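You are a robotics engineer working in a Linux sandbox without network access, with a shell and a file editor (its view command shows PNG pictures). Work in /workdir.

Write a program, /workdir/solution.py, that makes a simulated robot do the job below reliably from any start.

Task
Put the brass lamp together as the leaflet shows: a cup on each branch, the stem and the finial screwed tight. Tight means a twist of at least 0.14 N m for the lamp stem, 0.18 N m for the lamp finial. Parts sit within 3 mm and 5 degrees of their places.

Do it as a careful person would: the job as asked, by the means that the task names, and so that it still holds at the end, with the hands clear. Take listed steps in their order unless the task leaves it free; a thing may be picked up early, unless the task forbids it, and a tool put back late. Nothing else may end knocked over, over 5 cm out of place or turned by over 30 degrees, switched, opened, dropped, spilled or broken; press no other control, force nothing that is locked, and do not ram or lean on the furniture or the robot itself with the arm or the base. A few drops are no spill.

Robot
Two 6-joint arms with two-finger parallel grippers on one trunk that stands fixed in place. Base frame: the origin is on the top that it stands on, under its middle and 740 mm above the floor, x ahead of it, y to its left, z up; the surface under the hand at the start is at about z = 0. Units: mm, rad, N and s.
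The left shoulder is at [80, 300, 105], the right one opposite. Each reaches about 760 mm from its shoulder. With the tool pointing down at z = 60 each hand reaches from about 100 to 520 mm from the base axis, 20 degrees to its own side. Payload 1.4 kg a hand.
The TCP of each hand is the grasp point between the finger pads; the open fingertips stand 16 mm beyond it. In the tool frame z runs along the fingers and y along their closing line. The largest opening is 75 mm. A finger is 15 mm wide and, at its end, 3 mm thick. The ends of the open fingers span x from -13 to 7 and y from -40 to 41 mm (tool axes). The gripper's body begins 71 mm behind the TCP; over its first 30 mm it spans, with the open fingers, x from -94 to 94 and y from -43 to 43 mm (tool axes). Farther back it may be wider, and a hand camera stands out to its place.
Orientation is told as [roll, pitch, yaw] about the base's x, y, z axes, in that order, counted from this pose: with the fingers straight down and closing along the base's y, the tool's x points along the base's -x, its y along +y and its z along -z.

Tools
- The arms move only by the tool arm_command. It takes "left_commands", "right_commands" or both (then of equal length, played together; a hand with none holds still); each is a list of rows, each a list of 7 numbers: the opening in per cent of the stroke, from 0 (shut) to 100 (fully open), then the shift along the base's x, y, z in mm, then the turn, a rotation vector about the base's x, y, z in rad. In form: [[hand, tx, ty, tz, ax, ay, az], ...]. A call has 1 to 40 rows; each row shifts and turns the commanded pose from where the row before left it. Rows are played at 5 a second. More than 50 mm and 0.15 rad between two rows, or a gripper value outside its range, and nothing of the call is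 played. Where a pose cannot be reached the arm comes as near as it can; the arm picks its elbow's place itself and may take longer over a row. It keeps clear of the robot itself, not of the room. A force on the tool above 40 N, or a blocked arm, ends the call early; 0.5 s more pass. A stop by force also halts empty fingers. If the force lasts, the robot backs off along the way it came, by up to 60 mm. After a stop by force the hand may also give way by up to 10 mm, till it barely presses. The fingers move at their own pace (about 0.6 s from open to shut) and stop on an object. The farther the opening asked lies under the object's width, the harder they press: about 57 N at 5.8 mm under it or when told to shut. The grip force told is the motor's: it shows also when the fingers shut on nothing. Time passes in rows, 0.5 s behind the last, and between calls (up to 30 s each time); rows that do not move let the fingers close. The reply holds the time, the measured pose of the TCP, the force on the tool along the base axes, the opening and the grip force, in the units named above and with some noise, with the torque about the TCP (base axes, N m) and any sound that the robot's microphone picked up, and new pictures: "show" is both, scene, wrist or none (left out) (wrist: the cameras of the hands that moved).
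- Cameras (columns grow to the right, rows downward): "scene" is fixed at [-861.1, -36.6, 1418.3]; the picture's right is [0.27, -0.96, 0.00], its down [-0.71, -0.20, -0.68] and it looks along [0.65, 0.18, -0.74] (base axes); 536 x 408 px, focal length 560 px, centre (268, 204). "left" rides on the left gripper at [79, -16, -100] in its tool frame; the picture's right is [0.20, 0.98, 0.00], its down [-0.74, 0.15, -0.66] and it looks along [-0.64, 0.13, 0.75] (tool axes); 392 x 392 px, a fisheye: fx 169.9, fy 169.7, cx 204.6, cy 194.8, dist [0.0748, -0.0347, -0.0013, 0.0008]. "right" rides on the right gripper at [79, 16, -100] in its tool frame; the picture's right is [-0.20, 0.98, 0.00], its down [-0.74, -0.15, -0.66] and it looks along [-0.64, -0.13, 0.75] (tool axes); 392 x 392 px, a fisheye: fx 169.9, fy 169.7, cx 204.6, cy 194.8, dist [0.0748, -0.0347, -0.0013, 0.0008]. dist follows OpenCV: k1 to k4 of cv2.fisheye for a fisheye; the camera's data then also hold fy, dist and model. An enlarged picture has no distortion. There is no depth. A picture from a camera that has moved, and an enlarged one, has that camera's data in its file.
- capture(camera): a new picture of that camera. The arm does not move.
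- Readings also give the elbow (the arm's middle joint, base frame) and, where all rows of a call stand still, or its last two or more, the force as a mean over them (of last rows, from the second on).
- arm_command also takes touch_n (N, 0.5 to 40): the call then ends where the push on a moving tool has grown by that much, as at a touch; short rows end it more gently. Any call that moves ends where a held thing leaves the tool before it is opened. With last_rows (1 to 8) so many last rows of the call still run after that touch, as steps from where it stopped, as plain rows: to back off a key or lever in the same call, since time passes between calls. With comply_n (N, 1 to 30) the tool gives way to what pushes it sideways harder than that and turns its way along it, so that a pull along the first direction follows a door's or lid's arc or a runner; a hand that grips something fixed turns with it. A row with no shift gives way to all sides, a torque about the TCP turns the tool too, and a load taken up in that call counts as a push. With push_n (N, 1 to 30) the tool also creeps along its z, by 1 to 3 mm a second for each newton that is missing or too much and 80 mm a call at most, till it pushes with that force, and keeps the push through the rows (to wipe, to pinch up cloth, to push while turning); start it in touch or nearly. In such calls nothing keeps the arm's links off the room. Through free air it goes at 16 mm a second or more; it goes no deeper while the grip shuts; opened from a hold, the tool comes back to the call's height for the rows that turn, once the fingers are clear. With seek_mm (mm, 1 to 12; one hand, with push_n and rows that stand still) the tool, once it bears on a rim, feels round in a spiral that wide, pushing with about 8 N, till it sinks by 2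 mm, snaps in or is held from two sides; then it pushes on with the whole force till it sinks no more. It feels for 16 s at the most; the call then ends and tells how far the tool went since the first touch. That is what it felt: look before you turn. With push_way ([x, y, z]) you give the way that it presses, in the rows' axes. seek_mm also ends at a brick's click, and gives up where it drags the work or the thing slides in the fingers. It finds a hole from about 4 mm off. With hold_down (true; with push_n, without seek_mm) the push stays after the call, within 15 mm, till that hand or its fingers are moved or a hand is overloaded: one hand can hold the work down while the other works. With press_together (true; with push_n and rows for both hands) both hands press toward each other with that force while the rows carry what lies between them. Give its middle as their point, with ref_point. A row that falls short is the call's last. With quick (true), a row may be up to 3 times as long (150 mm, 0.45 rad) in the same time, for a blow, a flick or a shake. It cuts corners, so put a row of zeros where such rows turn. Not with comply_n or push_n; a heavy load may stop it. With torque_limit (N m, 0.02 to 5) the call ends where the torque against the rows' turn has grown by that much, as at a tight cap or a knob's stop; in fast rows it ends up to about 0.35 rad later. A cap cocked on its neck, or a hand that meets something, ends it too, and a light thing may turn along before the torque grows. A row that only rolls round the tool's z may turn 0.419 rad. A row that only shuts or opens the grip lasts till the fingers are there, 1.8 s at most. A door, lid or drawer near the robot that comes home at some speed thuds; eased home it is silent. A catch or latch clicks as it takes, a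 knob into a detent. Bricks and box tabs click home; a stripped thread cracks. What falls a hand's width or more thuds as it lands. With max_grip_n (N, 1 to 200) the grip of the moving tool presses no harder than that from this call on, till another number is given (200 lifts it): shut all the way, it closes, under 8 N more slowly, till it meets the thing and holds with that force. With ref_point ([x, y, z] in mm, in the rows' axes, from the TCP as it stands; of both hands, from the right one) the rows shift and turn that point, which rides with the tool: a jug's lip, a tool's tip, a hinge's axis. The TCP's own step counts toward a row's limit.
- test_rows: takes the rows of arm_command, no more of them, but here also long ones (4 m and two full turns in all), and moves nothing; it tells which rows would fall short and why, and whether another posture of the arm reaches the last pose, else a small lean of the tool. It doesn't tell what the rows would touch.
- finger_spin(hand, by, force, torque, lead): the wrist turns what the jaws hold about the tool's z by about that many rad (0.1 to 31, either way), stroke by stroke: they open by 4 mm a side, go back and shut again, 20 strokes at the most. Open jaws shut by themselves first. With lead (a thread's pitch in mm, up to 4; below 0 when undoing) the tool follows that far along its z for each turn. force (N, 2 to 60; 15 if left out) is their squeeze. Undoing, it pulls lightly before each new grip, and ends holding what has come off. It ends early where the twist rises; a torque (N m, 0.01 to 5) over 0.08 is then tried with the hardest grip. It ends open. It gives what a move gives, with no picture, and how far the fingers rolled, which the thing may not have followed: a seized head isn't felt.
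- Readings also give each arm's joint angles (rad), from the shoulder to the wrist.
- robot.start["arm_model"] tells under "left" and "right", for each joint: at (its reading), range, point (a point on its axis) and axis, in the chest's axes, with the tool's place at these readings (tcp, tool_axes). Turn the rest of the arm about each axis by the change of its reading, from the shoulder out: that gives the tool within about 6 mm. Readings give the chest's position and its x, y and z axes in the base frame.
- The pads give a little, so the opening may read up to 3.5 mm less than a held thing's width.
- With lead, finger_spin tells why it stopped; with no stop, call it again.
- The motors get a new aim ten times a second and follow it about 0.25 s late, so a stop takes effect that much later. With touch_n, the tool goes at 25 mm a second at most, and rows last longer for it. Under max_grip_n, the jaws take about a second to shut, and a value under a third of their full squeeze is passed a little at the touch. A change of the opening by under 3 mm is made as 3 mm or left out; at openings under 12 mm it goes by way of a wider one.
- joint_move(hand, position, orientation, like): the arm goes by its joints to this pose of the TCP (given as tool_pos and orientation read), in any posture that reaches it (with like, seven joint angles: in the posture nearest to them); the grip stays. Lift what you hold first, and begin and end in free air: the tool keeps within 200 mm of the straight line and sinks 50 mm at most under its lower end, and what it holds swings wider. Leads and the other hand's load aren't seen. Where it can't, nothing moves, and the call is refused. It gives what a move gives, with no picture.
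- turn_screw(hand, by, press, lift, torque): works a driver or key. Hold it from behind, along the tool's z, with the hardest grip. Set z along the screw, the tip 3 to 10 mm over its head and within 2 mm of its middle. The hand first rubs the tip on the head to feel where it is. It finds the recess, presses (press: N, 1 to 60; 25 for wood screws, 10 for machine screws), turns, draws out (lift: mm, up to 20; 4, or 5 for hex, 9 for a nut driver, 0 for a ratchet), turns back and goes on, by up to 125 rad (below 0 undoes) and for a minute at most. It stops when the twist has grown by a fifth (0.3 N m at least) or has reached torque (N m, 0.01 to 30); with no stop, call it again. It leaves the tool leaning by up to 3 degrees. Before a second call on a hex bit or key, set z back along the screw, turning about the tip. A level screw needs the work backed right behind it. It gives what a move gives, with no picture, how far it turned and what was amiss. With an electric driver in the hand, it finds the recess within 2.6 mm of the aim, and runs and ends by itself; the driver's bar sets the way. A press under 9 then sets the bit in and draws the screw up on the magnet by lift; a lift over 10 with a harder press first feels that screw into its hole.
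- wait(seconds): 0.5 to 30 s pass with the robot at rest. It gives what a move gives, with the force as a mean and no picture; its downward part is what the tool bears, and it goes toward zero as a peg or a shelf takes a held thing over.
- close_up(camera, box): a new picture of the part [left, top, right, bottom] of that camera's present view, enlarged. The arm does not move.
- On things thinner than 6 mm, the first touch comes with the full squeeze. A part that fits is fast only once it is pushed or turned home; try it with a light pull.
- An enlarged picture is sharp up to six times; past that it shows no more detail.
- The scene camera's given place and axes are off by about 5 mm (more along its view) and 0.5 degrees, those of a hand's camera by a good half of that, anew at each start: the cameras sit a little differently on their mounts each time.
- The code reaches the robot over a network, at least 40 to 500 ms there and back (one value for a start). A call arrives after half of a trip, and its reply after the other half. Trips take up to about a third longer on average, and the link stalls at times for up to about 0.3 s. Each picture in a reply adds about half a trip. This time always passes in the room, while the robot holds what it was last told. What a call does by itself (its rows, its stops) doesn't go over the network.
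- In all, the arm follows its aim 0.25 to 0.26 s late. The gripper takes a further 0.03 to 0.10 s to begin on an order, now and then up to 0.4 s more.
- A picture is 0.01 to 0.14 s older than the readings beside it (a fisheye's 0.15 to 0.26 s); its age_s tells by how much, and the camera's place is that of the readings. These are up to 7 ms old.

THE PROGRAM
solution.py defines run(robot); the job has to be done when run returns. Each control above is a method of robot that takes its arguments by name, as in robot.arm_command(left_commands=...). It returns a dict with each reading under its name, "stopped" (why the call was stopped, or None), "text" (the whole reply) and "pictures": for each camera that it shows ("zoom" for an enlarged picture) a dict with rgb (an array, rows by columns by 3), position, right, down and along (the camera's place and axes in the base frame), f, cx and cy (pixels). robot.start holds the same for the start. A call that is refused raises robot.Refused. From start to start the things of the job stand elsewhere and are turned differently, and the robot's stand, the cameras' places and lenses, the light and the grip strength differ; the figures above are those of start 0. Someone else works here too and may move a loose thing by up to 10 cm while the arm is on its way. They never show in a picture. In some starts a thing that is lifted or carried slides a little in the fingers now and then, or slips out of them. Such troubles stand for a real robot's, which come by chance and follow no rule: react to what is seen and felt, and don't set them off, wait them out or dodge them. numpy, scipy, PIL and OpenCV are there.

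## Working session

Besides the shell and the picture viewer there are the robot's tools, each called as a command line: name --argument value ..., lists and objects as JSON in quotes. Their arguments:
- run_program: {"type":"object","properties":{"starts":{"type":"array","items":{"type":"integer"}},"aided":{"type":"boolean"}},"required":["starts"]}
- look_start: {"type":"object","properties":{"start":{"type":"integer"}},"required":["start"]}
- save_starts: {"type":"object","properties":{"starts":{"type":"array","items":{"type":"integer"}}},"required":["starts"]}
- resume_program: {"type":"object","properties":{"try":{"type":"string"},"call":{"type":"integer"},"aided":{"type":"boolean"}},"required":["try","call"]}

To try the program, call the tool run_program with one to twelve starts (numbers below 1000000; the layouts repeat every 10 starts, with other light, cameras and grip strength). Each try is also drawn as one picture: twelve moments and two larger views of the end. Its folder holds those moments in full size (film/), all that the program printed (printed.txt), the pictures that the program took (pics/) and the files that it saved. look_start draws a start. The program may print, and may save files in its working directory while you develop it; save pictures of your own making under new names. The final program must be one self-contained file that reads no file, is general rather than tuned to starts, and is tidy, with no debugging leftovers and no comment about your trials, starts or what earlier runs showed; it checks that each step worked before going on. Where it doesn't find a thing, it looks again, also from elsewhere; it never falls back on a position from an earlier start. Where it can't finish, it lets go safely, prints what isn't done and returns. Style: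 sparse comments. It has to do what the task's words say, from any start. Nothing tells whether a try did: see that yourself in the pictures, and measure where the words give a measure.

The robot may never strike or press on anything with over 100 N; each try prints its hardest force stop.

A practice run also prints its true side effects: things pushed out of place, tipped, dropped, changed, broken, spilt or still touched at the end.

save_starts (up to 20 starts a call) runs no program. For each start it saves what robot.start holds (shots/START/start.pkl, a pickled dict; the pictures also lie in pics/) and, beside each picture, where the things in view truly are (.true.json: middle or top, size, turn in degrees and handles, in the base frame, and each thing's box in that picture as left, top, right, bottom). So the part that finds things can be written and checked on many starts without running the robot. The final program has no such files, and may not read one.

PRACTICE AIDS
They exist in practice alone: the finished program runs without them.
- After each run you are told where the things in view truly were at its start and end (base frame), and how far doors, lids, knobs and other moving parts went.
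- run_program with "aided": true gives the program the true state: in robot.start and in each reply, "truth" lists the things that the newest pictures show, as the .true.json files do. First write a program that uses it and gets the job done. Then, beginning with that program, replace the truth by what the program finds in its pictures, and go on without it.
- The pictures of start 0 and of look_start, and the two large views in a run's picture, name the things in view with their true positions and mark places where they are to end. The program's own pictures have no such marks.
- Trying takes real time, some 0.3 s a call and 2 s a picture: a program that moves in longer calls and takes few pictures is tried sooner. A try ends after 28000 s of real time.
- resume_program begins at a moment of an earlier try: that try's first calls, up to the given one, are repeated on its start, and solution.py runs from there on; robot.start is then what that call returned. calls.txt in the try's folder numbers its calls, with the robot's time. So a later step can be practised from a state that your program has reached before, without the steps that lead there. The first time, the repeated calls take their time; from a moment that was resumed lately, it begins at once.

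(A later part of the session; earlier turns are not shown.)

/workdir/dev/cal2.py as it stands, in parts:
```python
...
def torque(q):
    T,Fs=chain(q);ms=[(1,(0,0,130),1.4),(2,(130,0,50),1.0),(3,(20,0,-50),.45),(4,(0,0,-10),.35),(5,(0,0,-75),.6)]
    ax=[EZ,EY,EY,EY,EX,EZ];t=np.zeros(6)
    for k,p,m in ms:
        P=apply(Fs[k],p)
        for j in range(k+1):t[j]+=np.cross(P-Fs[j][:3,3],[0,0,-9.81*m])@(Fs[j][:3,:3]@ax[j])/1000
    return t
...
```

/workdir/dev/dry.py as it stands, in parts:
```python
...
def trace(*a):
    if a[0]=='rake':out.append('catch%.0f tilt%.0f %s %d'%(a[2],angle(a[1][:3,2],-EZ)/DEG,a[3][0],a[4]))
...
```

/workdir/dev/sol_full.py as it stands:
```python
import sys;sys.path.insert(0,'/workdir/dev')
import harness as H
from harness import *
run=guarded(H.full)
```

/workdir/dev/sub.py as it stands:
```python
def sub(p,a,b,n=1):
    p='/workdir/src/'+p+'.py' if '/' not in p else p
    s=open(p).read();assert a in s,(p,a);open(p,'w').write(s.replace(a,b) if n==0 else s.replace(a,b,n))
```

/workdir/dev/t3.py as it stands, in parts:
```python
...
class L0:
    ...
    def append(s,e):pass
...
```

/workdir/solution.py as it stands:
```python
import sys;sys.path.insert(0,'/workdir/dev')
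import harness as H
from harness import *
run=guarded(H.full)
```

```bash
cd /workdir/src; cat f_arm.py h_moves.py
```

```text
# ---------------------------------------------------------------- an arm

WANDER = np.array([.07, .06, .06, .1, .1, .1]) * DEG
UNKNOWN = np.diag(np.r_[np.array([.4, .6, .6, 3.5, 2, 2.5, 0, .25, .2, .3, .35, .2]) * DEG, 11, 6, 5, WANDER] ** 2)


class Arm:
    """Readings, commands and the errors between the read and the true pose of one arm."""

    ESTIMATE = 'errors'

    def __init__(self, robot, belief, side):
        self.robot, self.belief, self.side = robot, belief, side
        self.told_base = shift(60, 300 * SIDES[side], 105)
        self.base = Frame(belief, None, self.told_base, spread(2, (.5, 1.1, .4)))
        # joint offsets, their give under load, a shift of the tool, and offsets that change with each move
        self.errors = np.zeros(21)
        self.errors[9:11] = .5 * DEG
        self.index = belief.add(self, UNKNOWN)
        self.q, self.held, self.load, self.calibrated = None, None, 0., False
        self.note(robot.start)
        self.aim, self.opening = self.read.copy(), self.width
        self.view = View(robot.start['pictures'][side])
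        self.mount = inv(self.read) @ self.view.T
        self.camera = Frame(belief, self, self.mount, spread(2.5, .4))

    def nudge(self, d):
        self.errors += d

    def weight(self, frames):
        """The torque of the hand's weight and its load about each joint (N m)."""
        mass = np.array([-44, 0, -90, 1.]) + self.load * np.array([0, 0, 0, 1])
        lever = frames[..., 6:, :3, :] @ mass - mass[3] * frames[..., :6, :3, 3]
        return (np.cross(lever, [0, 0, -.01]) * joint_axes(frames)).sum(-1)

    def loosen(self, factor):
        part = slice(self.index.stop - 6, self.index.stop)
        self.belief.P[part, part] += factor * np.diag(WANDER ** 2)

    def distrust(self):
        """Has the arm calibrated anew before its next work."""
        self.belief.P[self.index, self.index] += UNKNOWN / 2
        self.calibrated = False

    def offsets(self, q):
        e, frames = self.errors, chain(self.told_base, q)
        return e[:6] + e[6:12] * self.weight(frames) + joint_steps(frames) @ e[12:15] + e[15:]

    def lagging(self, q):
        """How many rows the joints need to follow each step of a list of readings."""
        steps = joint_steps(chain(self.told_base, q)) @ self.errors[12:15]
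        return np.nan_to_num(np.abs(np.diff(steps, axis=0)).max(1)) / .02

    def frames(self, q):
        """The true frames of the links at the joint readings q."""
        return chain(self.base.T, q + self.offsets(q))

    def joints(self, T, rounds=1):
        """The joint readings at which the tool truly has the pose T."""
        aim = shift(*-self.errors[12:15]) @ T
        for _ in range(rounds):
            q = solve(self.base.T, aim) - self.errors[:6]
            aim = T @ np.linalg.inv(self.frames(q)[..., 6, :, :]) @ aim
        bent = solve(self.base.T, T)[..., 2:3] > .36
        return np.where(bent, solve(self.base.T, aim) - self.errors[:6], np.nan)

    @property
    def T(self):
        return self.frames(self.q)[6]

    def jacobian(self):
        frames, told = self.frames(self.q), chain(self.told_base, self.q)
        screws = np.c_[np.cross(frames[:6, :3, 3], joint_axes(frames)), joint_axes(frames)].T
        J = self.base.jacobian()
        J[:, self.index] = np.c_[screws, screws * self.weight(told), screws @ joint_steps(told), screws]
        return J

    def balls(self, q, opening):
        """The hand and the links as balls, for any array of joint readings."""
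        frames = self.frames(q)
        hand = moved(frames[..., 6, :, :], hand_balls(opening, self.mount[:3, 3]))
        return np.concatenate([hand] + [moved(frames[..., k, :, :], b) for k, b in LIMBS.items()], -2)

    def set_read(self, T):
        q = solve(self.told_base, T)
        if np.isnan(q).any():
            return
        if self.q is not None:
            travel = np.abs(q - self.q)
            keep = np.exp(-travel / .3 - norm(travel) / 2)
            P, part = self.belief.P, slice(self.index.stop - 6, self.index.stop)
            self.errors[15:] *= keep
            P[part] *= keep[:, None]
            P[:, part] *= keep
            P[part, part] += np.diag(WANDER ** 2 * (1 - keep ** 2))
        self.read, self.q = T, q

    def note(self, reply):
        reading = {key[len(self.side) + 1:]: value for key, value in reply.items() if key.startswith(self.side + '_')}
        self.set_read(pose(Rotation.from_euler('xyz', reading['orientation']).as_matrix() @ DOWN, reading['tool_pos']))
        self.width, self.squeeze = reading['grip_width'], reading['gripper_force']
        self.force = np.array(reading.get('mean force', reading['contact_force']))
        self.torque = np.array(reading['wrist_torque'])

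    def rows(self, poses, openings=None):
        """The argument that commands these read poses, a row each."""
        per_cent = np.clip(100 * np.broadcast_to(openings or self.opening, len(poses)) / STROKE, 0, 100)
        return {self.side + '_commands': [np.r_[hand, b[:3, 3] - a[:3, 3], rotvec(b[:3, :3] @ a[:3, :3].T)].tolist()
                                          for hand, a, b in zip(per_cent, [self.aim] + poses, poses)]}

    def send(self, poses, openings=None, **options):
        reply = self.robot.arm_command(**self.rows(poses, openings), **options)
        self.note(reply)
        stopped = reply['stopped'] or next((key for key in reply if 'out of reach' in key), None)
        self.aim = self.read.copy() if stopped else poses[-1]
        return stopped

    def accepts(self, poses):
        """Tells whether the robot would go all the way through these read poses."""
        some = poses[::-1][::1 + len(poses) // 38][::-1]
        return not any('fall short' in key for key in self.robot.test_rows(**self.rows(some)))

    def play(self, poses, rest=0, trust=.5, **options):
        """Commands the read poses, a row each; tells why the call was stopped, if it was."""
        poses = poses + poses[-1:] * rest
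        for first in range(0, len(poses), 40):
            if stopped := self.send(poses[first:first + 40], **options):
                return stopped
        lag = untwist(inv(self.aim) @ self.read)
        self.aim = self.aim @ twist(lag * trust * np.repeat([1, .5], 3))

    def paced(self, start, goal, mm):
        """The read poses of a straight joint move, a row each, easing in and out."""
        dense = densify(np.array([start, goal]), .01)
        T = chain(self.told_base, dense)[:, 6]
        turn = norm(Rotation.from_matrix(T[1:, :3, :3] @ T[:-1, :3, :3].transpose(0, 2, 1)).as_rotvec())
        cost = np.max([norm(np.diff(T[:, :3, 3], axis=0)) / mm, turn / .12, np.abs(np.diff(dense, axis=0)).max(1) / .15,
                       self.lagging(dense)], 0)
        length = np.r_[0, np.cumsum(cost + 1e-9)]
        ramp = np.arange(1, int(length[-1]) + 3.)
        pace = np.minimum(1, .4 * np.minimum(ramp, ramp[::-1]))
        while pace.sum() < length[-1]:
            pace = np.insert(pace, len(pace) // 2, 1.)
        share = np.interp(np.cumsum(pace) / pace.sum() * length[-1], length, np.linspace(0, 1, len(dense)))
        return list(chain(self.told_base, start + share[:, None] * (goal - start))[:, 6])

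    def course(self, path):
        """The read poses that lead through a list of joint readings."""
        start = solve(self.told_base, self.aim)
        path = [self.q if np.isnan(start).any() else start, *path]
        return [T for a, b in zip(path, path[1:]) for T in self.paced(a, b, 26 if self.held else 40)]

    def glide(self, *goals, mm=8., rad=.05, **options):
        """Moves the tool along straight lines through true poses."""
        q = self.joints(np.array(goals), 3)
        if leeway(q).min() < -.025:
            return 'out of reach'
        poses = [self.aim]
        for goal, rows in zip(chain(self.told_base, q)[:, 6], self.lagging(np.vstack([self.q, q]))):
            start = poses[-1]
            d = untwist(inv(start) @ goal)
            n = int(np.ceil(max(norm(d[:3]) / mm, norm(d[3:]) / rad, rows, 1e-3)))
            poses += [start @ twist(d * k / n) for k in range(1, n + 1)]
        return self.play(poses[1:], **options)

    def open(self, opening):
        self.opening = min(opening, STROKE)
        self.send([self.aim] * 3)

    def shut(self, width):
        """Closes gently on something of this width, then grips; tells whether it is there."""
        self.opening = 0
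        self.send([self.aim] * 5, [width + 4, max(width - 2.5, 0), 0, 0, 0])
        trace('gripped', width, self.width, self.squeeze)
        return max(width - 6, 1.5) < self.width < width + 4

    def hold(self, thing):
        self.held, self.load, self.held_width = thing, MASS[thing.kind] if thing else 0., self.width

    def pad_gap(self, T):
        """How far the held thing would be from the pads, were it at the pose T."""
        pads = apply(inv(T) @ self.T, [(0, side * self.width / 2, 7) for side in (-1, 1)])
        return TREES[self.held.kind].query(pads)[0].max()

    def still_holds(self):
        return self.width > max(1.5, .4 * self.held_width)


def densify(path, step):
    counts = np.ceil(np.abs(np.diff(path, axis=0)).max(1) / step + 1e-9).astype(int)
    return np.vstack([path[:1]] + [np.linspace(a, b, n + 1)[1:] for a, b, n in zip(path, path[1:], counts)])
# ---------------------------------------------------------------- moving about

FOLDED = ((-.5, 1.75, 1.3, np.pi / 2, 0), (-.75, 1.9, 1.45, np.pi / 2, 0))


class Trouble(Exception):
    """A step did not work."""


def must(stopped):
    if stopped:
        raise Trouble(stopped)


def travel(world, arm, goal):
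    """Takes the arm to the joint readings goal on a free path; a folded arm swings round high up."""
    cargo = cargo_of(arm.held, arm.held.local) if arm.held else None
    space, opening = Space(world, arm), max(arm.opening, arm.width)
    folded = [min(norm(np.array(FOLDED) - q[1:])) < .15 for q in (arm.q, goal)]
    via = np.r_[goal[0], arm.q[1:]] if folded[0] else np.r_[arm.q[0], goal[1:]]
    for space.shy in (0, 12, 25):
        path = None
        if any(folded) and abs(goal[0] - arm.q[0]) > .5 and space.clearance(via, opening, cargo)[0] > 20:
            legs = [find_path(space, a, b, opening, cargo) for a, b in ((arm.q, via), (via, goal))]
            path = legs[0] + legs[1][1:] if all(legs) else None
        path = path or find_path(space, arm.q, goal, opening, cargo)
        if path is None:
            break
        poses = arm.course(path[1:])
        if arm.accepts(poses):
            return must(arm.play(poses, rest=1))
        trace('refused path', space.shy)
    raise Trouble('no free path')


def viewpoints(world, arm, target, distance, margin, height):
    """Joint readings from which the camera sees the target past the fingers."""
    rng, poses = world.rng, []
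    for _ in range(200):
        R = rz(heading(target - arm.base.T[:3, 3]) + rng.normal() * .7) @ ry(-rng.uniform(0, 1.2)) @ rz(rng.uniform(-1.9, 1.9)) @ DOWN
        ray = unit([rng.uniform(-.4, .15), rng.uniform(-.3, .3), 1])
        poses.append(pose(R, target - R @ (arm.mount[:3, 3] + ray * rng.uniform(*distance))))
    q = arm.joints(np.array(poses))
    q = q[leeway(q) > .08]
    balls = arm.balls(q, arm.opening)[:, :2 * len(FINGER) + len(PALM) + 9]
    q = q[(balls[..., 2] - balls[..., 3]).min(1) > height]
    return q[Space(world, arm).clearance(q, arm.opening, far=margin + 5) > margin] if len(q) else q


def go_to_any(world, arm, choices):
    for q in choices[:4]:
        try:
            travel(world, arm, q)
            return True
        except Trouble:
            pass
    return False


def calibrate(world, arm):
    """Looks at the foot from varied postures to learn the arm's errors; begins anew if the foot has been moved."""
    foot, saved, seen, good = world.foot, world.belief.save(), [arm.q], 0
    for n in range(20):
        q = viewpoints(world, arm, foot.middle, *(((200, 330), 45, 100) if good < 2 else ((170, 300), 25, 80)))
        if not len(q):
            continue
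        sights = apply(foot.T, SURFACE['foot'][::40])
        hidden = np.array([Balls(b).hides(world.camera.T[:3, 3], sights).mean() for b in arm.balls(q, arm.opening)])
        if go_to_any(world, arm, q[np.argsort(.45 * norm(q - arm.q) - cdist(q, seen).min(1) + 3 * hidden * (good % 4 == 0))]):
            seen.append(arm.q)
            before = foot.T
            if not world.look(None, foot, least=.5)[0] and follow_foot(world) and foot.moved_from(before) > 3:
                world.belief.restore(saved)
                follow_foot(world)
                saved, good = world.belief.save(), 0
            good += world.look(arm, foot, least=.55 - .015 * max(n - 2 * good - 3, 0))[0]
        if good == 10:
            break
    if good < 7:
        world.belief.restore(saved)
        raise Trouble('the hand camera does not see the foot')
    arm.calibrated = True
    trace('calibrated', arm.side, good, arm.errors[:12] / DEG, arm.errors[12:15], untwist(inv(arm.told_base) @ arm.base.T) / [1, 1, 1, DEG, DEG, DEG])


def prepare(world, arm):
    """Calibrates an arm before its first work; tells whether that was due."""
    if arm.calibrated:
        return False
    make_room(world, arm, world.foot.middle)
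    calibrate(world, arm)
    return True


def crowding(balls, place):
    """How near, seen from above, the raised parts of an arm come to a place."""
    return np.where(balls[..., 2] > 190, norm(balls[..., :2] - place[:2]) - balls[..., 3], 999).min(-1)


def park(world, arm, least=0., places=()):
    """Folds an arm up out of the way of the lamp and these places, swung round by at least least."""
    q = np.array([(a, *rest) for a in np.arange(-120, 121, 15) * DEG for rest in FOLDED])
    q = q[(Space(world, arm).clearance(q, arm.opening, far=45) > 40) & (np.abs(q[:, 0] - arm.q[0]) >= least)]
    balls = arm.balls(q, arm.opening)
    busy = np.array([world.focus, world.other(arm).base.T[:3, 3] / 3 + [150, 0, 0]])
    room = norm(balls[:, :, None, :2] - busy[:, :2]).min((1, 2))
    sights = world.focus + world.rng.normal(size=(60, 3)) * [70, 70, 40]
    cost = [Balls(b).hides(world.camera.T[:3, 3], sights).mean() for b in balls] - np.minimum(room, 300) / 200 + .3 * np.abs(q[:, 0])
    cost -= .15 * (np.abs(q - arm.q).max(1) < .1)
    for place in places:
        cost += 3 * np.maximum(1 - crowding(balls, place) / 150, 0)
    if len(q) and np.abs(arm.q - q[np.argmin(cost)]).max() > .1:
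        go_to_any(world, arm, q[np.argsort(cost)])


def make_room(world, arm, *places):
    """Parks the other arm if it is near these places."""
    other = world.other(arm)
    way = np.vstack([beads(arm.base.T[:3, 3], p, 50) for p in places])
    balls = other.balls(other.q, other.width)
    if cdist(balls[:2 * len(FINGER) + len(PALM), :2], way[:, :2]).min() < 200 or min(crowding(balls, p) for p in places) < 120:
        park(world, other, places=places)


def settle(arm, goal, tolerance=.5, tries=4):
    """Brings the tool to the true pose goal in short, slow steps."""
    miss = np.inf
    for _ in range(tries):
        must(arm.glide(goal, mm=2.5, rad=.03, trust=.7))
        before, miss = miss, norm(arm.T[:3, 3] - goal[:3, 3])
        if miss < tolerance:
            break
        if miss > max(before, 5):
            raise Trouble('something is in the way')
```

```bash
cd /workdir/runs; grep -B1 -A14 "carry .* finial .* 58" 039*/trace.txt 04*/trace.txt -h | cut -c1-150 | head -120
```

```text
#920 scores [[-7.0]]
#920 carry left finial [678. 531.  13.] to [300. 551.  14.] False 8.3 58.0
#923  [417] left sees finial q0.73 n152 s1.8  [-0.7  1.7  0.6] [-0.  -0.2 -0. ]
#925  [418] left sees finial q0.73 n152 s2.5  [-0.5  0.4  0.9] [-0.  -0.1 -0. ]
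#927  [419] left sees finial q0.72 n152 s1.1  [-0.2 -0.  -0.3] [ 0. -0. -0.]
#929  [420] left sees finial q0.68 n151 s0.5  [-0.3 -0.1  0. ] [ 0. -0. -0.]
#931 gripped 58.0 57.4 51.1
#933  [421] left sees finial q0.72 n139 s0.3  [ 0.1 -0.1  0. ] [0.4 0.5 0. ]
#933 in hand [ 0.11 -0.13  0.03  0.36  0.49  0.02] 57.4 [ 0.   0.1 -2. ]
#936  [422] left sees finial q0.63 n139 s0.3  [0.  0.1 0. ] [ 0.1 -0.  -0. ]
#939  [423] left sees finial q0.63 n140 s0.4  [-0.  -0.1 -0. ] [-0. -0.  0.]
#943  [424] left sees finial q0.61 n152 s0.9  [ 0.4 -1.1  0.2] [-0.1 -0.2  0. ]
#944 --- checkpoint 944 t=1347 cpu=132
#944 truth: foot [ 3. -5. -0.] t1.03 branch [ 3. -5.  0.] t0.99 cup [ 3. -6. -0.] t0.83 branch [ 3. -4. -0.] t0.85 cup [ 3. -5. -0.] t1.11 cup [ 2. -5
#944 scores [[24.0]]
#944 carry left finial [299. 580.  12.] to [396. 193. 239.] True 24.4 26.0
#947  [425] left sees finial q0.70 n204 s3.2  [ 0.5 -0.6  0.4] [-0.3 -0.6  0. ]
#949  [426] left sees finial q0.73 n200 s2.7  [ 0.4  0.2 -0.3] [-0.  -0.5 -0. ]
#951  [427] left sees finial q0.74 n196 s4.2  [ 0.3  0.6 -1. ] [-0.1 -0.4  0. ]
#951  [428] left sees finial q0.75 n196 s2.0  [ 0.4  0.7 -1.1] [-0.1 -0.5 -0.1]
#953  [429] left sees finial q0.75 n182 s3.2  [-0.1  0.5 -0.5] [-0.1 -0.3  0. ]
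#955 gripped 26.0 25.3 51.0
#957  [430] left sees finial q0.76 n165 s0.4  [ 0.1 -0.3  0.4] [ 0.1  0.2 -0. ]
#957 in hand [ 0.08 -0.28  0.38  0.08  0.24  0.  ] 25.3 [-0.2  0.8 -1.8]
#960  [431] left sees finial q0.78 n128 s0.3  [-0.2 -0.  -0.1] [-0.   0.1 -0. ]
#961  [432] left sees stem q0.73 n86 s1.5  [ 0.1 -1.1 -0.3] [-0.   0.1 -0.1]
#962  [433] scene sees stem q0.68 n160 s0.7  [-2.8 -2.5  2.5] [-0.1  0.   0. ]
#965  [434] scene sees finial q0.60 n113 s2.0  [-1.8 -3.5  2.4] [ 0.2 -0.  -0.1]
#965  [435] scene sees stem q0.00 n0 s0.0 BAD [0. 0. 0.] [0. 0. 0.]
#966  [436] left sees finial q0.81 n83 s0.3  [-0.1  0.  -0. ] [-0. -0.  0.]
--
#166 truth: foot [15.  6. -0.] t1.02 branch [12. 11.  0.] t1.03 cup [16.  5. -0.] t1.09 branch [12.  5.  0.] t1.05 cup [14.  3. -0.] t1.09 branch [15.
#166 carry left finial [742. 289.  12.] to [129. -60.  14.] False 5.2 58.0
#169  [107] left sees finial q0.11 n156 s3.2 BAD [ 3.4 -2.6 -1.8] [-0.2  0.1 -0.3]
#170  [108] left sees finial q0.71 n156 s3.2  [ 8.3 -4.  -1.9] [ 0.5  0.5 -1. ]
#172  [109] left sees finial q0.68 n142 s4.9  [ 3.  -2.4  0.5] [-0.3  0.4 -0.1]
#172  [110] left sees finial q0.68 n141 s1.3  [ 2.9 -2.7  0.5] [-0.6  0.5 -0.3]
#174  [111] left sees finial q0.69 n121 s4.4  [ 2.2 -1.   1.5] [ 0.1 -0.1  0. ]
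#174  [112] left sees finial q0.70 n121 s1.3  [ 2.3 -1.1  1.5] [-0.  -0.2 -0.3]
#176  [113] left sees finial q0.63 n136 s6.0  [ 1.3 -0.6  1.9] [ 0.2  0.2 -0. ]
#176  [114] left sees finial q0.62 n138 s0.7  [ 1.3 -0.5  1.9] [ 0.2  0.2 -0.1]
#180 gripped 58.0 57.4 56.7
#182  [115] left sees finial q0.73 n145 s2.6  [-0.9  2.8 -2.1] [-0.  -0.5 -0.2]
#182 in hand [-0.57  2.3  -1.83 -0.   -0.47 -0.2 ] 57.4 [-4.2  0.8 -2.3]
#186  [116] left sees finial q0.66 n146 s0.7  [ 0.2  0.1 -0.1] [ 0.2 -0.3  0. ]
#188  [117] left sees finial q0.66 n146 s0.5  [ 0.   0.  -0.1] [ 0.1 -0.1 -0. ]
#192  [118] left sees finial q0.62 n157 s1.9  [-0.7 -4.1  1.3] [-1.7 -0.7 -0.1]
--
#783 scores [[-4.0]]
#783 carry left finial [724. 281.  12.] to [169. -60.  14.] False 10.7 58.0
#786  [375] left sees finial q0.69 n155 s2.5  [-0.2 -0.5 -1.4] [0.1 0.5 0. ]
#788  [376] left sees finial q0.69 n158 s2.2  [-0.3  0.   0.6] [0.1 0.3 0. ]
#790  [377] left sees finial q0.67 n159 s5.6  [-0.   0.6  1.8] [0.1 0.2 0. ]
#790  [378] left sees finial q0.68 n159 s0.6  [-0.1  0.8  1.8] [0.2 0.3 0. ]
#792  [379] left sees finial q0.68 n157 s0.9  [-0.3  0.3 -0.2] [-0.1  0.1 -0. ]
#794 gripped 58.0 57.5 57.6
#796  [380] left sees finial q0.72 n153 s1.3  [-0.9 -1.5  0.3] [ 0.   0.2 -0.2]
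#796 in hand [-0.78 -1.4   0.18  0.07  0.23 -0.16] 57.5 [-0.2  0.2 -3. ]
#800  [381] left sees finial q0.64 n153 s0.4  [-0.2 -0.1  0.1] [-0.  -0.  -0.1]
#803  [382] left sees finial q0.65 n151 s0.9  [-0.3 -0.2  0.1] [ 0.  -0.2 -0.1]
#807  [383] left sees finial q0.60 n158 s1.8  [-0.3  2.8  0. ] [0.5 0.1 0.1]
#808 --- checkpoint 808 t=971 cpu=88
#808 truth: foot [ 1.  6. -0.] t0.94 branch [1. 6. 0.] t1.05 cup [ 2.  6. -0.] t1.13 branch [1. 6. 0.] t1.08 cup [1. 5. 0.] t1.11 cup [ 1.  6. -0.] t1
#808 scores [[24.0]]
--
#108 truth: branch [ 1. -3. -5.] t0.81p
#108 carry left finial [739. 331.  12.] to [260. 431.  14.] False 4.0 58.0
#111  [65] left sees finial q0.73 n152 s1.5  [0.7 1.  0.1] [-0.1  0.2  0.1]
#113  [66] left sees finial q0.72 n153 s3.1  [ 0.4  0.  -1.2] [0.1 0.2 0. ]
#115  [67] left sees finial q0.68 n153 s1.2  [ 0.2 -0.   0.3] [0.  0.1 0. ]
#117  [68] left sees finial q0.68 n151 s1.0  [ 0.3 -0.4  0. ] [-0.  0.  0.]
#121 gripped 58.0 57.4 53.8
#123  [69] left sees finial q0.66 n143 s0.5  [-0.   0.4 -0.3] [-0.2 -0.6 -0. ]
#123 in hand [-0.    0.31 -0.31 -0.21 -0.57 -0.01] 57.4 [-1.   0.  -0.9]
#126  [70] left sees finial q0.63 n143 s3.3  [-0.8 -0.3  0. ] [-1.1 -1.   0.9]
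#129  [71] left sees finial q0.62 n144 s1.2  [-0.1  0.   0. ] [-0.3 -0.2  0. ]
#133  [72] left sees finial q0.62 n153 s1.9  [ 2.   1.5 -0.5] [ 0.3  0.2 -0.1]
#134 --- checkpoint 134 t=155 cpu=31
#134 truth: branch [-0. -2. -5.] t0.81p
#135 --- checkpoint 135 t=155 cpu=31
#135 truth: branch [-0. -2. -5.] t0.81p
--
#903 scores [[-30]]
#903 carry left finial [677. 524.  12.] to [300. 511.  14.] False 7.9 58.0
#906  [397] left sees finial q0.73 n153 s2.0  [-1.   0.4  0.9] [-0.1 -0.4 -0.1]
#908  [398] left sees finial q0.73 n152 s3.4  [-0.3  0.2  1.3] [-0.1 -0.1 -0. ]
#910  [399] left sees finial q0.71 n153 s1.2  [0.1 0.2 0.4] [-0.1 -0.1  0. ]
#912  [400] left sees finial q0.70 n151 s0.7  [-0.2 -0.2 -0.1] [ 0.1  0.  -0. ]
#914 gripped 58.0 57.4 51.2
#916  [401] left sees finial q0.70 n147 s0.3  [ 0.1 -0.2  0.1] [-0.4  0.2 -0. ]
#916 in hand [ 0.11 -0.15  0.12 -0.36  0.2  -0.01] 57.4 [ 0.5  1.1 -1.6]
#919  [402] left sees finial q0.61 n146 s0.3  [-0.1  0.1  0. ] [-0.   0.1  0. ]
#922  [403] left sees finial q0.62 n146 s0.3  [0.  0.1 0. ] [ 0. -0.  0.]
#926  [404] left sees finial q0.56 n151 s1.2  [ 1.4  1.  -0.4] [0.  0.2 0. ]
#927 --- checkpoint 927 t=1050 cpu=124
#927 truth: foot [-1. -9. -1.] t1.02 branch [-1. -8.  0.] t0.73p cup [-2. -9.  0.] t1.02 branch [-1. -8. -0.] t0.65 cup [-1. -8.  1.] t0.96 branch [-1
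#927 scores [[25.0]]
#927 carry left finial [299. 540.  12.] to [393. 189. 239.] True 25.1 26.0
--
#823 scores [[-4.0]]
#823 carry left finial [723. 282.  12.] to [169. -40.  14.] False 10.9 58.0
#826  [384] left sees finial q0.72 n155 s2.4  [-0.4 -0.  -0.7] [0.2 0.6 0. ]
#828  [385] left sees finial q0.70 n157 s1.6  [-0.   0.1  0.1] [0.  0.3 0. ]
#830  [386] left sees finial q0.70 n158 s2.0  [ 0.1  0.1 -0.6] [-0.   0.2 -0. ]
#832  [387] left sees finial q0.69 n156 s4.3  [0.1 0.7 1.2] [0.  0.2 0. ]
#832  [388] left sees finial q0.70 n157 s1.4  [0.1 0.8 1.2] [0.1 0.2 0.1]
#836 gripped 58.0 57.5 57.4
#838  [389] left sees finial q0.72 n148 s0.6  [ 0.4 -0.5  0.2] [0.3 0.4 0. ]
#838 in hand [ 0.39 -0.46  0.23  0.27  0.37  0.01] 57.5 [ 5.4 -1.1 -0.9]
#842  [390] left sees finial q0.66 n148 s0.4  [-0.2 -0.   0. ] [ 0.  -0.1 -0.1]
#845  [391] left sees finial q0.68 n147 s0.8  [-0.2 -0.1  0.1] [ 0.  -0.2 -0.1]
#849  [392] left sees finial q0.64 n156 s1.3  [ 0.1  2.1 -0.9] [0.8 0.  0.1]
#850 --- checkpoint 850 t=1326 cpu=100
#850 truth: cup [-2.  5. -0.] t1.10
#850 scores [[24.0]]
--
#125 truth: branch [-1. -4. -5.] t0.89p stem [-1. -4. -5.] t0.93p
#125 carry left finial [736. 335.  12.] to [260. 451.  14.] False 0.3 58.0
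#128  [68] left sees finial q0.76 n194 s2.4  [ 0.5  0.4 -2.3] [0.2 0.3 0.1]
#130  [69] left sees finial q0.75 n191 s1.1  [ 0.3 -0.1  0.4] [-0.   0.1  0. ]
```

```bash
cd /workdir/runs; grep -E " twist .*finial" 040_start119/trace.txt | cut -c1-120
```

```text
#1040 twist 4 0.08 [ 1.97 -3.    0.61] finial foot 38.0 stem 171.0 nial 47.0
#1042 twist 7 0.1 [ 3.23 -0.95  0.3 ] finial foot 38.0 stem 171.0 nial 44.0
#1044 twist 10 0.12 [ 2.03 -2.04  0.92] finial foot 38.0 stem 171.0 nial 41.0
#1046 twist 14 0.12 [ 2.67 -2.55  0.16] finial foot 38.0 stem 171.0 nial 38.0
#1048 twist 18 0.12 [ 2.64 -3.31  0.77] finial foot 38.0 stem 171.0 nial 38.0
#1050 twist 21 0.11 [ 3.78 -2.48 -0.1 ] finial foot 38.0 stem 171.0 nial 38.0
#1052 twist 24 0.02 [ 0.79 -1.    0.98] finial foot 38.0 stem 171.0 nial 37.0
#1054 twist 28 0.14 [ 0.1  -2.32  2.39] finial foot 38.0 stem 171.0 nial 37.0
#1056 twist 31 0.11 [ 1.36 -2.23  1.43] finial foot 38.0 stem 171.0 nial 37.0
#1058 twist 35 0.11 [ 2.8  -1.72  1.19] finial foot 38.0 stem 171.0 nial 37.0
#1060 twist 38 0.1 [ 1.41 -1.75 -0.08] finial foot 38.0 stem 171.0 nial 37.0
#1062 twist 42 0.26 [-1.29 -2.58  1.16] finial foot 38.0 stem 171.0 nial 36.0
#1064 twist 45 0.22 [ 3.19 -3.69  1.11] finial foot 38.0 stem 171.0 nial 33.0
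#1066 twist 49 0.26 [ 2.82 -3.46 -0.07] finial foot 38.0 stem 171.0 nial 33.0
#1068 twist 52 0.22 [ 3.86 -3.69  0.42] finial foot 38.0 stem 171.0 nial 32.0
#1070 twist 56 0.22 [ 5.06 -4.26 -0.13] finial foot 38.0 stem 171.0 nial 32.0
#1072 twist 59 0.22 [ 4.51 -4.06  0.14] finial foot 38.0 stem 171.0 nial 31.0
#1074 twist 63 0.2 [ 3.63 -4.83 -0.12] finial foot 37.0 stem 170.0 nial 30.0
#1076 twist 66 0.16 [ 2.24 -3.52  0.15] finial foot 37.0 stem 170.0 nial 29.0
#1078 twist 70 0.14 [-2.57 -1.03 -0.13] finial foot 37.0 stem 170.0 nial 29.0
#1080 twist 73 0.16 [-4.61 -0.48  0.22] finial foot 37.0 stem 170.0 nial 29.0
#1082 twist 77 -0.02 [-4.58  0.86  0.37] finial foot 37.0 stem 170.0 nial 29.0
#1084 twist 80 0.02 [-2.55 -0.25 -0.04] finial foot 37.0 stem 170.0 nial 29.0
#1086 twist 84 0.22 [-1.53 -3.   -0.14] finial foot 37.0 stem 170.0 nial 29.0
#1088 twist 87 0.26 [-0.92 -4.3  -0.5 ] finial foot 37.0 stem 170.0 nial 29.0
```

```bash
cd /workdir/dev; PYTHONPATH=. python - <<'EOF'
from sub import sub
sub('j_handle', """    for turns_left in np.arange(""", """    def torque():
        return (arm.torque + np.cross(arm.T[:3, 3] - seat.T[:3, 3], arm.force) / 1000)[2]

    for turns_left in np.arange(""")
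sub('j_handle', "idle += [] if stopped else [arm.torque[2]]", "idle += [] if stopped else [torque()]")
sub('j_handle', "twists.append(arm.torque[2] - max(np.median(idle), 0))", "twists.append(torque() - max(np.median(idle), 0))")
sub('j_handle', "trace('twist', round(went / DEG), twists[-1].round(2), arm.force, thing.kind)", "trace('twist', round(went / DEG), twists[-1].round(2), arm.force, round(torque() - arm.torque[2], 3), thing.kind)")
EOF
cp sol_full.py ../solution.py; cd /workdir/src; cat g_world.py
```

```text
# ---------------------------------------------------------------- the room

SURFACE = {kind: shape.surface(3. if shape.radius > 100 else 2.) for kind, shape in SHAPES.items()}
LEAFLET_POINTS, CAN_POINTS = LEAFLET.surface(7.), CAN_BERTH.surface(7.)
TREES = {kind: cKDTree(points) for kind, points in SURFACE.items()}
CARGO = {kind: np.pad(shape.surface(5.), ((0, 0), (0, 1))) for kind, shape in SHAPES.items()}


def about(shape, T, cov):
    """A covariance of moves about a shape's middle along the table's axes, as one of its twists."""
    A = adjoint(inv(T) @ shift(*apply(T, shape.middle)))
    return A @ cov @ A.T


class Thing(Frame):
    def __init__(self, belief, kind, T, cov):
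        super().__init__(belief, None, T, cov)
        self.kind, self.seat, self.seats = kind, None, {}
        self.propped, self.handy, self.moves, self.trust = False, False, 0, 1.

    @property
    def shape(self):
        return SHAPES[self.kind]

    @property
    def middle(self):
        return apply(self.T, self.shape.middle)

    @property
    def bears(self):
        return any(seat.part for seat in self.seats.values())

    @property
    def lift(self):
        """How far it must be raised to come free."""
        return JOINTS[self.kind][2] + 12 if isinstance(self.parent, Thing) else 25

    def moved_from(self, T):
        ends = self.shape.hull if self.kind in ('foot', 'branch') else self.shape.hull * EZ
        return norm(apply(self.T, ends) - apply(T, ends)).max()

    def freedom(self, mm, degrees):
        """The covariance of a small move; a thing on the table stays on it."""
        flat = not (self.parent or self.propped)
        return about(self.shape, self.T, spread(mm * np.array([1, 1, .02 ** flat]), degrees * np.array([.02 ** flat, .02 ** flat, 1])))


class World:
    def __init__(self, robot):
        self.robot, self.belief = robot, Belief()
        self.arms = {side: Arm(robot, self.belief, side) for side in SIDES}
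        self.view = View(robot.start['pictures']['scene'])
        self.camera = Frame(self.belief, None, self.view.T, spread((5, 5, 9), .55))
        self.table = Frame(self.belief, None, np.eye(4), spread(0, 0))
        self.things, self.rng = [], np.random.default_rng(1)
        self.leaflet = self.wall = self.edges = self.last_seen = None
        # the tool's pose in the step under way, those at which steps failed, and the failures in a row
        self.attempt, self.failed, self.setbacks = None, [], 0
        # the grasps in which a part has swung round, and the sweeps made so far
        self.blamed, self.raked = [], []
        # whether a mishap may have knocked something off the lamp
        self.shaken = False

    @property
    def foot(self):
        return next((t for t in self.things if t.kind == 'foot'), None)

    @property
    def held(self):
        return [arm.held for arm in self.arms.values() if arm.held]

    @property
    def props(self):
        cans = [apply(t.T, CAN_POINTS) for t in self.things if t.kind == 'can']
        return cans + ([apply(self.leaflet.T, LEAFLET_POINTS)] if self.leaflet else [])

    @property
    def planes(self):
        return [np.r_[-self.wall.T[:3, 0], self.wall.T[:3, 0] @ self.wall.T[:3, 3]]] if self.wall else []

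    @property
    def focus(self):
        return self.foot.middle if self.foot else np.mean([t.middle for t in self.things] + [[350, 0, 60]], 0)

    def other(self, arm):
        return next(a for a in self.arms.values() if a is not arm)

    def forget(self, thing):
        """Drops a thing that is not where it was believed to be."""
        self.things.remove(thing)
        self.last_seen = thing.middle
        if thing.seat:
            thing.seat.part, thing.seat.done = None, False

    def margin(self, points):
        """How far points lie inside the table's edge."""
        return -(points[..., :2] @ self.edges[:, :2].T + self.edges[:, 2]).max(-1)

    def enlarge(self, arm, points, border=.12):
        """A close-up of these points from an arm's camera or (None) the scene's."""
        eye = arm or self
        box = eye.view.box_for(apply(inv(eye.camera.T), points), border)
        reply = self.robot.close_up(camera=arm.side if arm else 'scene', box=box.tolist())
        view = View(reply['pictures']['zoom'])
        if arm:
            arm.set_read(view.T @ inv(arm.mount))
        return view

    def blockers(self, camera, thing):
        """What may stand between a camera and a thing."""
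        back, eye = inv(camera.T), camera.T[:3, 3]
        ray = unit(thing.middle - eye)
        others = [(t.shape, back @ t.T) for t in self.things if t is not thing
                  and norm(np.cross(t.middle - eye, ray)) < t.shape.radius + thing.shape.radius]
        balls = np.vstack([arm.balls(arm.q, arm.width) for arm in self.arms.values()])
        near = norm(np.cross(balls[:, :3] - eye, ray)) < balls[:, 3] + thing.shape.radius
        return others + [(Balls(balls[near] + [0, 0, 0, .7]), back)]

    def study(self, arm, view, thing, least=.42):
        """Fits a thing in a picture and takes the fit in, if it is good."""
        camera = (arm or self).camera
        others = self.blockers(camera, thing)
        for again in (False, True):
            prior, cov = self.belief.expect(camera, thing)
            sight = np.r_[inv(prior)[:3, 3], 0, 0, 0]
            noise = spread(.12, .15) + np.outer(sight, sight) * (.003 if arm else .006) ** 2
            found = improve(view, thing.shape, fit(view, thing.shape, prior, cov + noise, others), prior, cov + noise, others)
            d = untwist(inv(prior) @ found.T)
            found.surprise = np.sqrt(d @ np.linalg.solve(cov + noise, d))
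            found.good = found.quality > least and not (arm and arm.held is thing and arm.pad_gap(camera.T @ found.T) > 16)
            trace('study', self, arm, view, thing, prior, found)
            if again or not found.good or found.surprise < 3.5:
                break
            for mover in {arm, thing.parent} & set(self.arms.values()):
                mover.loosen(found.surprise ** 2 / 4)
            if arm and thing.kind in MASS and not thing.parent and found.surprise > 4.5:
                thing.propped = True
                thing.loosen(thing.freedom(2, 3))
            thing.loosen(thing.freedom(.1 * found.surprise, .15 * found.surprise))
        if found.good:
            self.belief.absorb(camera, thing, found.T, found.info, noise)
        return found

    def outline(self, arm, thing):
        """Points that enclose a thing, wherever it may be."""
        _, cov = self.belief.expect((arm or self).camera, thing)
        doubt = 2 * np.sqrt(np.diag(cov)[:3].max())
        hull = thing.shape.hull
        return apply(thing.T, hull + doubt * unit(hull - thing.shape.middle))

    def look(self, arm, *things, least=.42):
        view = self.enlarge(arm, np.vstack([self.outline(arm, t) for t in things]))
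        return [self.study(arm, view, t, least).good for t in things]


class Space:
    """Tells how far an arm, with what it holds, stays clear of the rest."""

    def __init__(self, world, arm, without=(), extra=()):
        self.arm, self.planes, self.failed, self.blamed, self.shy = arm, world.planes, world.failed, world.blamed, 0
        things = [t for t in world.things if t not in without and t is not arm.held]
        self.parts = cKDTree(np.vstack([apply(t.T, SURFACE[t.kind]) for t in things] + list(extra) + [[0, 0, -999]]))
        self.props = cKDTree(np.vstack(world.props + [[0, 0, -999]]))
        other = world.other(arm)
        rest = moved(other.frames(other.q)[0], LIMBS[0]) if other in without else other.balls(other.q, other.width)
        self.balls = np.vstack([rest + [0, 0, 0, 14], moved(other.told_base, PLINTH) + [0, 0, 0, 6], MAST])

    def gap(self, balls, far=30.):
        """The clearance of any array of sets of balls, up to far."""
        centres, radii = balls[..., :3], balls[..., 3]
        gaps = np.minimum(centres[..., 2] - radii + np.where((radii > 0) & (radii < 4), 4, 1.5), far)
        for plane in self.planes:
            gaps = np.minimum(gaps, centres @ plane[:3] + plane[3] - radii)
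        for group in (radii < 6, radii >= 6):
            if group.any():
                reach = radii[group].max() + far
                for tree, doubt in ((self.parts, 0), (self.props, 4)):
                    d = tree.query(centres[group], distance_upper_bound=reach + doubt)[0]
                    gaps[group] = np.minimum(gaps[group], d - radii[group] - doubt)
        flat = centres.reshape(-1, 3)
        low, high = flat.min(0) - 50 - far, flat.max(0) + 50 + far
        near = self.balls[((self.balls[:, :3] + self.balls[:, 3:] > low) & (self.balls[:, :3] - self.balls[:, 3:] < high)).all(1)]
        if len(near):
            d = cdist(flat, near[:, :3]) - near[:, 3]
            gaps = np.minimum(gaps, d.min(1).reshape(radii.shape) - radii - 8)
        return gaps.min(-1)

    def clearance(self, q, opening, cargo=None, far=30.):
        """The clearance at joint readings q; cargo are balls in the tool's frame."""
        arm, q = self.arm, np.atleast_2d(q)
        frames = arm.frames(q)
        hand = hand_balls(opening, arm.mount[:3, 3])
        balls = moved(frames[:, 6], hand if cargo is None else np.vstack([hand, cargo]))
        limbs = {k: moved(frames[:, k], b) for k, b in LIMBS.items()}
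        gaps = self.gap(np.concatenate([balls, limbs[1], limbs[2], limbs[3]], 1), far)
        coarse = np.concatenate([balls[:, :2 * len(FINGER):7], balls[:, 2 * len(FINGER):len(hand)], balls[:, len(hand)::9]], 1)
        coarse = coarse[:, coarse[0, :, 3] < 30]
        # the robot keeps a margin of its own round its body
        fixed = np.vstack([MAST[:8], moved(arm.told_base, PLINTH)])
        own = [limbs[0], limbs[1], limbs[2][:, :-2], np.broadcast_to(fixed, (len(q), *fixed.shape))]
        own = np.concatenate([b + [0, 0, 0, m + self.shy] for b, m in zip(own, (26, 14, 5, 14))], 1)
        d = norm(coarse[:, :, None, :3] - own[:, None, :, :3]) - coarse[:, :, None, 3] - own[:, None, :, 3]
        return np.minimum(gaps, 4 * d.min((1, 2)))


def cargo_of(thing, grip):
    return moved(grip, CARGO[thing.kind])


def waypoints(arm, ends, rng):
    """Joint readings above, behind and between the two ends of a move."""
    poses = []
    for _ in range(260):
        share = rng.choice([0, 1, rng.random()])
        T = arm.frames(ends[0] + share * (ends[1] - ends[0]))[6]
        out, size = unit((T[:3, 3] - arm.base.T[:3, 3]) * [1, 1, 0]), rng.uniform(.1, 1)
        turn = rot(np.cross(out, EZ) * rng.uniform(0, size) + rng.normal(size=3) * .15 * size)
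        step = EZ * rng.uniform(100, 240) - out * rng.uniform(-40, 160) + rng.normal(size=3) * 50
        poses.append(pose(turn @ T[:3, :3], T[:3, 3] + size * step))
    for T in arm.frames(ends)[:, 6]:
        poses += [shift(*d * way) @ T for d in (20, 45, 80) for way in (EZ, -T[:3, 2], unit(EZ - T[:3, 2]))]
    lifted = [q + [0, -back, back - up, up / 2, 0, 0] for q in ends for back, up in ((.15, .1), (.3, .25), (.55, .45))]
    stray = ends[rng.integers(2, size=60)] + rng.normal(size=(60, 6)) * [.4, .3, .3, .4, .3, .5] - [0, .3, 0, 0, 0, 0]
    q = np.vstack([arm.joints(np.array(poses), 0), np.clip(np.vstack([lifted, stray]), LOW + .05, HIGH - .05)])
    return q[leeway(q) > .02]


def find_path(space, start, goal, opening, cargo):
    """A list of joint readings from start to goal that keeps clear, or None."""
    ends, rng = np.array([start, goal]), np.random.default_rng()

    def height(q):
        balls = moved(space.arm.frames(q)[:, 6], hand_balls(opening, space.arm.mount[:3, 3]))
        return (balls[..., 2] - balls[..., 3]).min(1)

    tight, low = space.clearance(ends, opening, cargo) - .5, height(ends) - 2

    def usable(q, margin):
        away = np.abs(q[:, None] - ends).max(2)
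        need = np.minimum((tight + 3 * margin * np.maximum(away - .03, 0)).min(1), margin)
        floor = np.minimum((low + 12 * margin * np.maximum(away - .12, 0)).min(1), 62)
        return (height(q) >= floor) & (space.clearance(q, opening, cargo, margin) >= need)

    def free(a, b, margin):
        q = densify(np.array([a, b]), .035)
        return all(usable(q[k::4], margin).all() for k in (2, 0, 1, 3) if k < len(q))

    def way_out(q):
        for _ in range(9):
            steps = q + unit(rng.normal(size=(40, 6))) * [.07, .07, .09, .14, .14, .14]
            gaps = space.clearance(steps, opening, cargo, 32)
            best = np.argmax(gaps + .1 * np.minimum(height(steps), 90) - 99 * (leeway(steps) < 0))
            yield (q := steps[best])
            if gaps[best] > 30:
                break

    if free(start, goal, 14):
        return [start, goal]
    for margin in (14, 11, 7):
        q = waypoints(space.arm, ends, rng)
        q = np.vstack([ends, *way_out(start), *way_out(goal)] + [part[usable(part, margin + 3)] for part in np.array_split(q, 8)])
        cost, excess = norm((q[:, None] - q) * [1.3, 1.3, 1, .6, .5, .3]), np.maximum(height(q) - low.max() - 30, 0)
        cost = cost + .4 * cost ** 2 + .1 + .002 * (excess[:, None] + excess)
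        cost[0, 1] = cost[1, 0] = np.inf
        checked = set()
        for _ in range(150):
            before, path = dijkstra(cost, indices=0, return_predecessors=True)[1], [1]
            while before[path[0]] >= 0:
                path.insert(0, before[path[0]])
            if path[0] != 0:
                break
            for a, b in set(zip(path, path[1:])) - checked:
                if not free(q[a], q[b], margin):
                    alike = np.exp(-(norm(q - q[a])[:, None] ** 2 + norm(q - q[b]) ** 2) / .2)
                    cost += .3 * (alike + alike.T)
                    cost[a, b] = cost[b, a] = np.inf
                    break
                checked.add((a, b))
            else:
                for k in path[1:-1]:
                    if free(q[path[path.index(k) - 1]], q[path[path.index(k) + 1]], margin + 2):
                        path.remove(k)
                return list(q[path])
```

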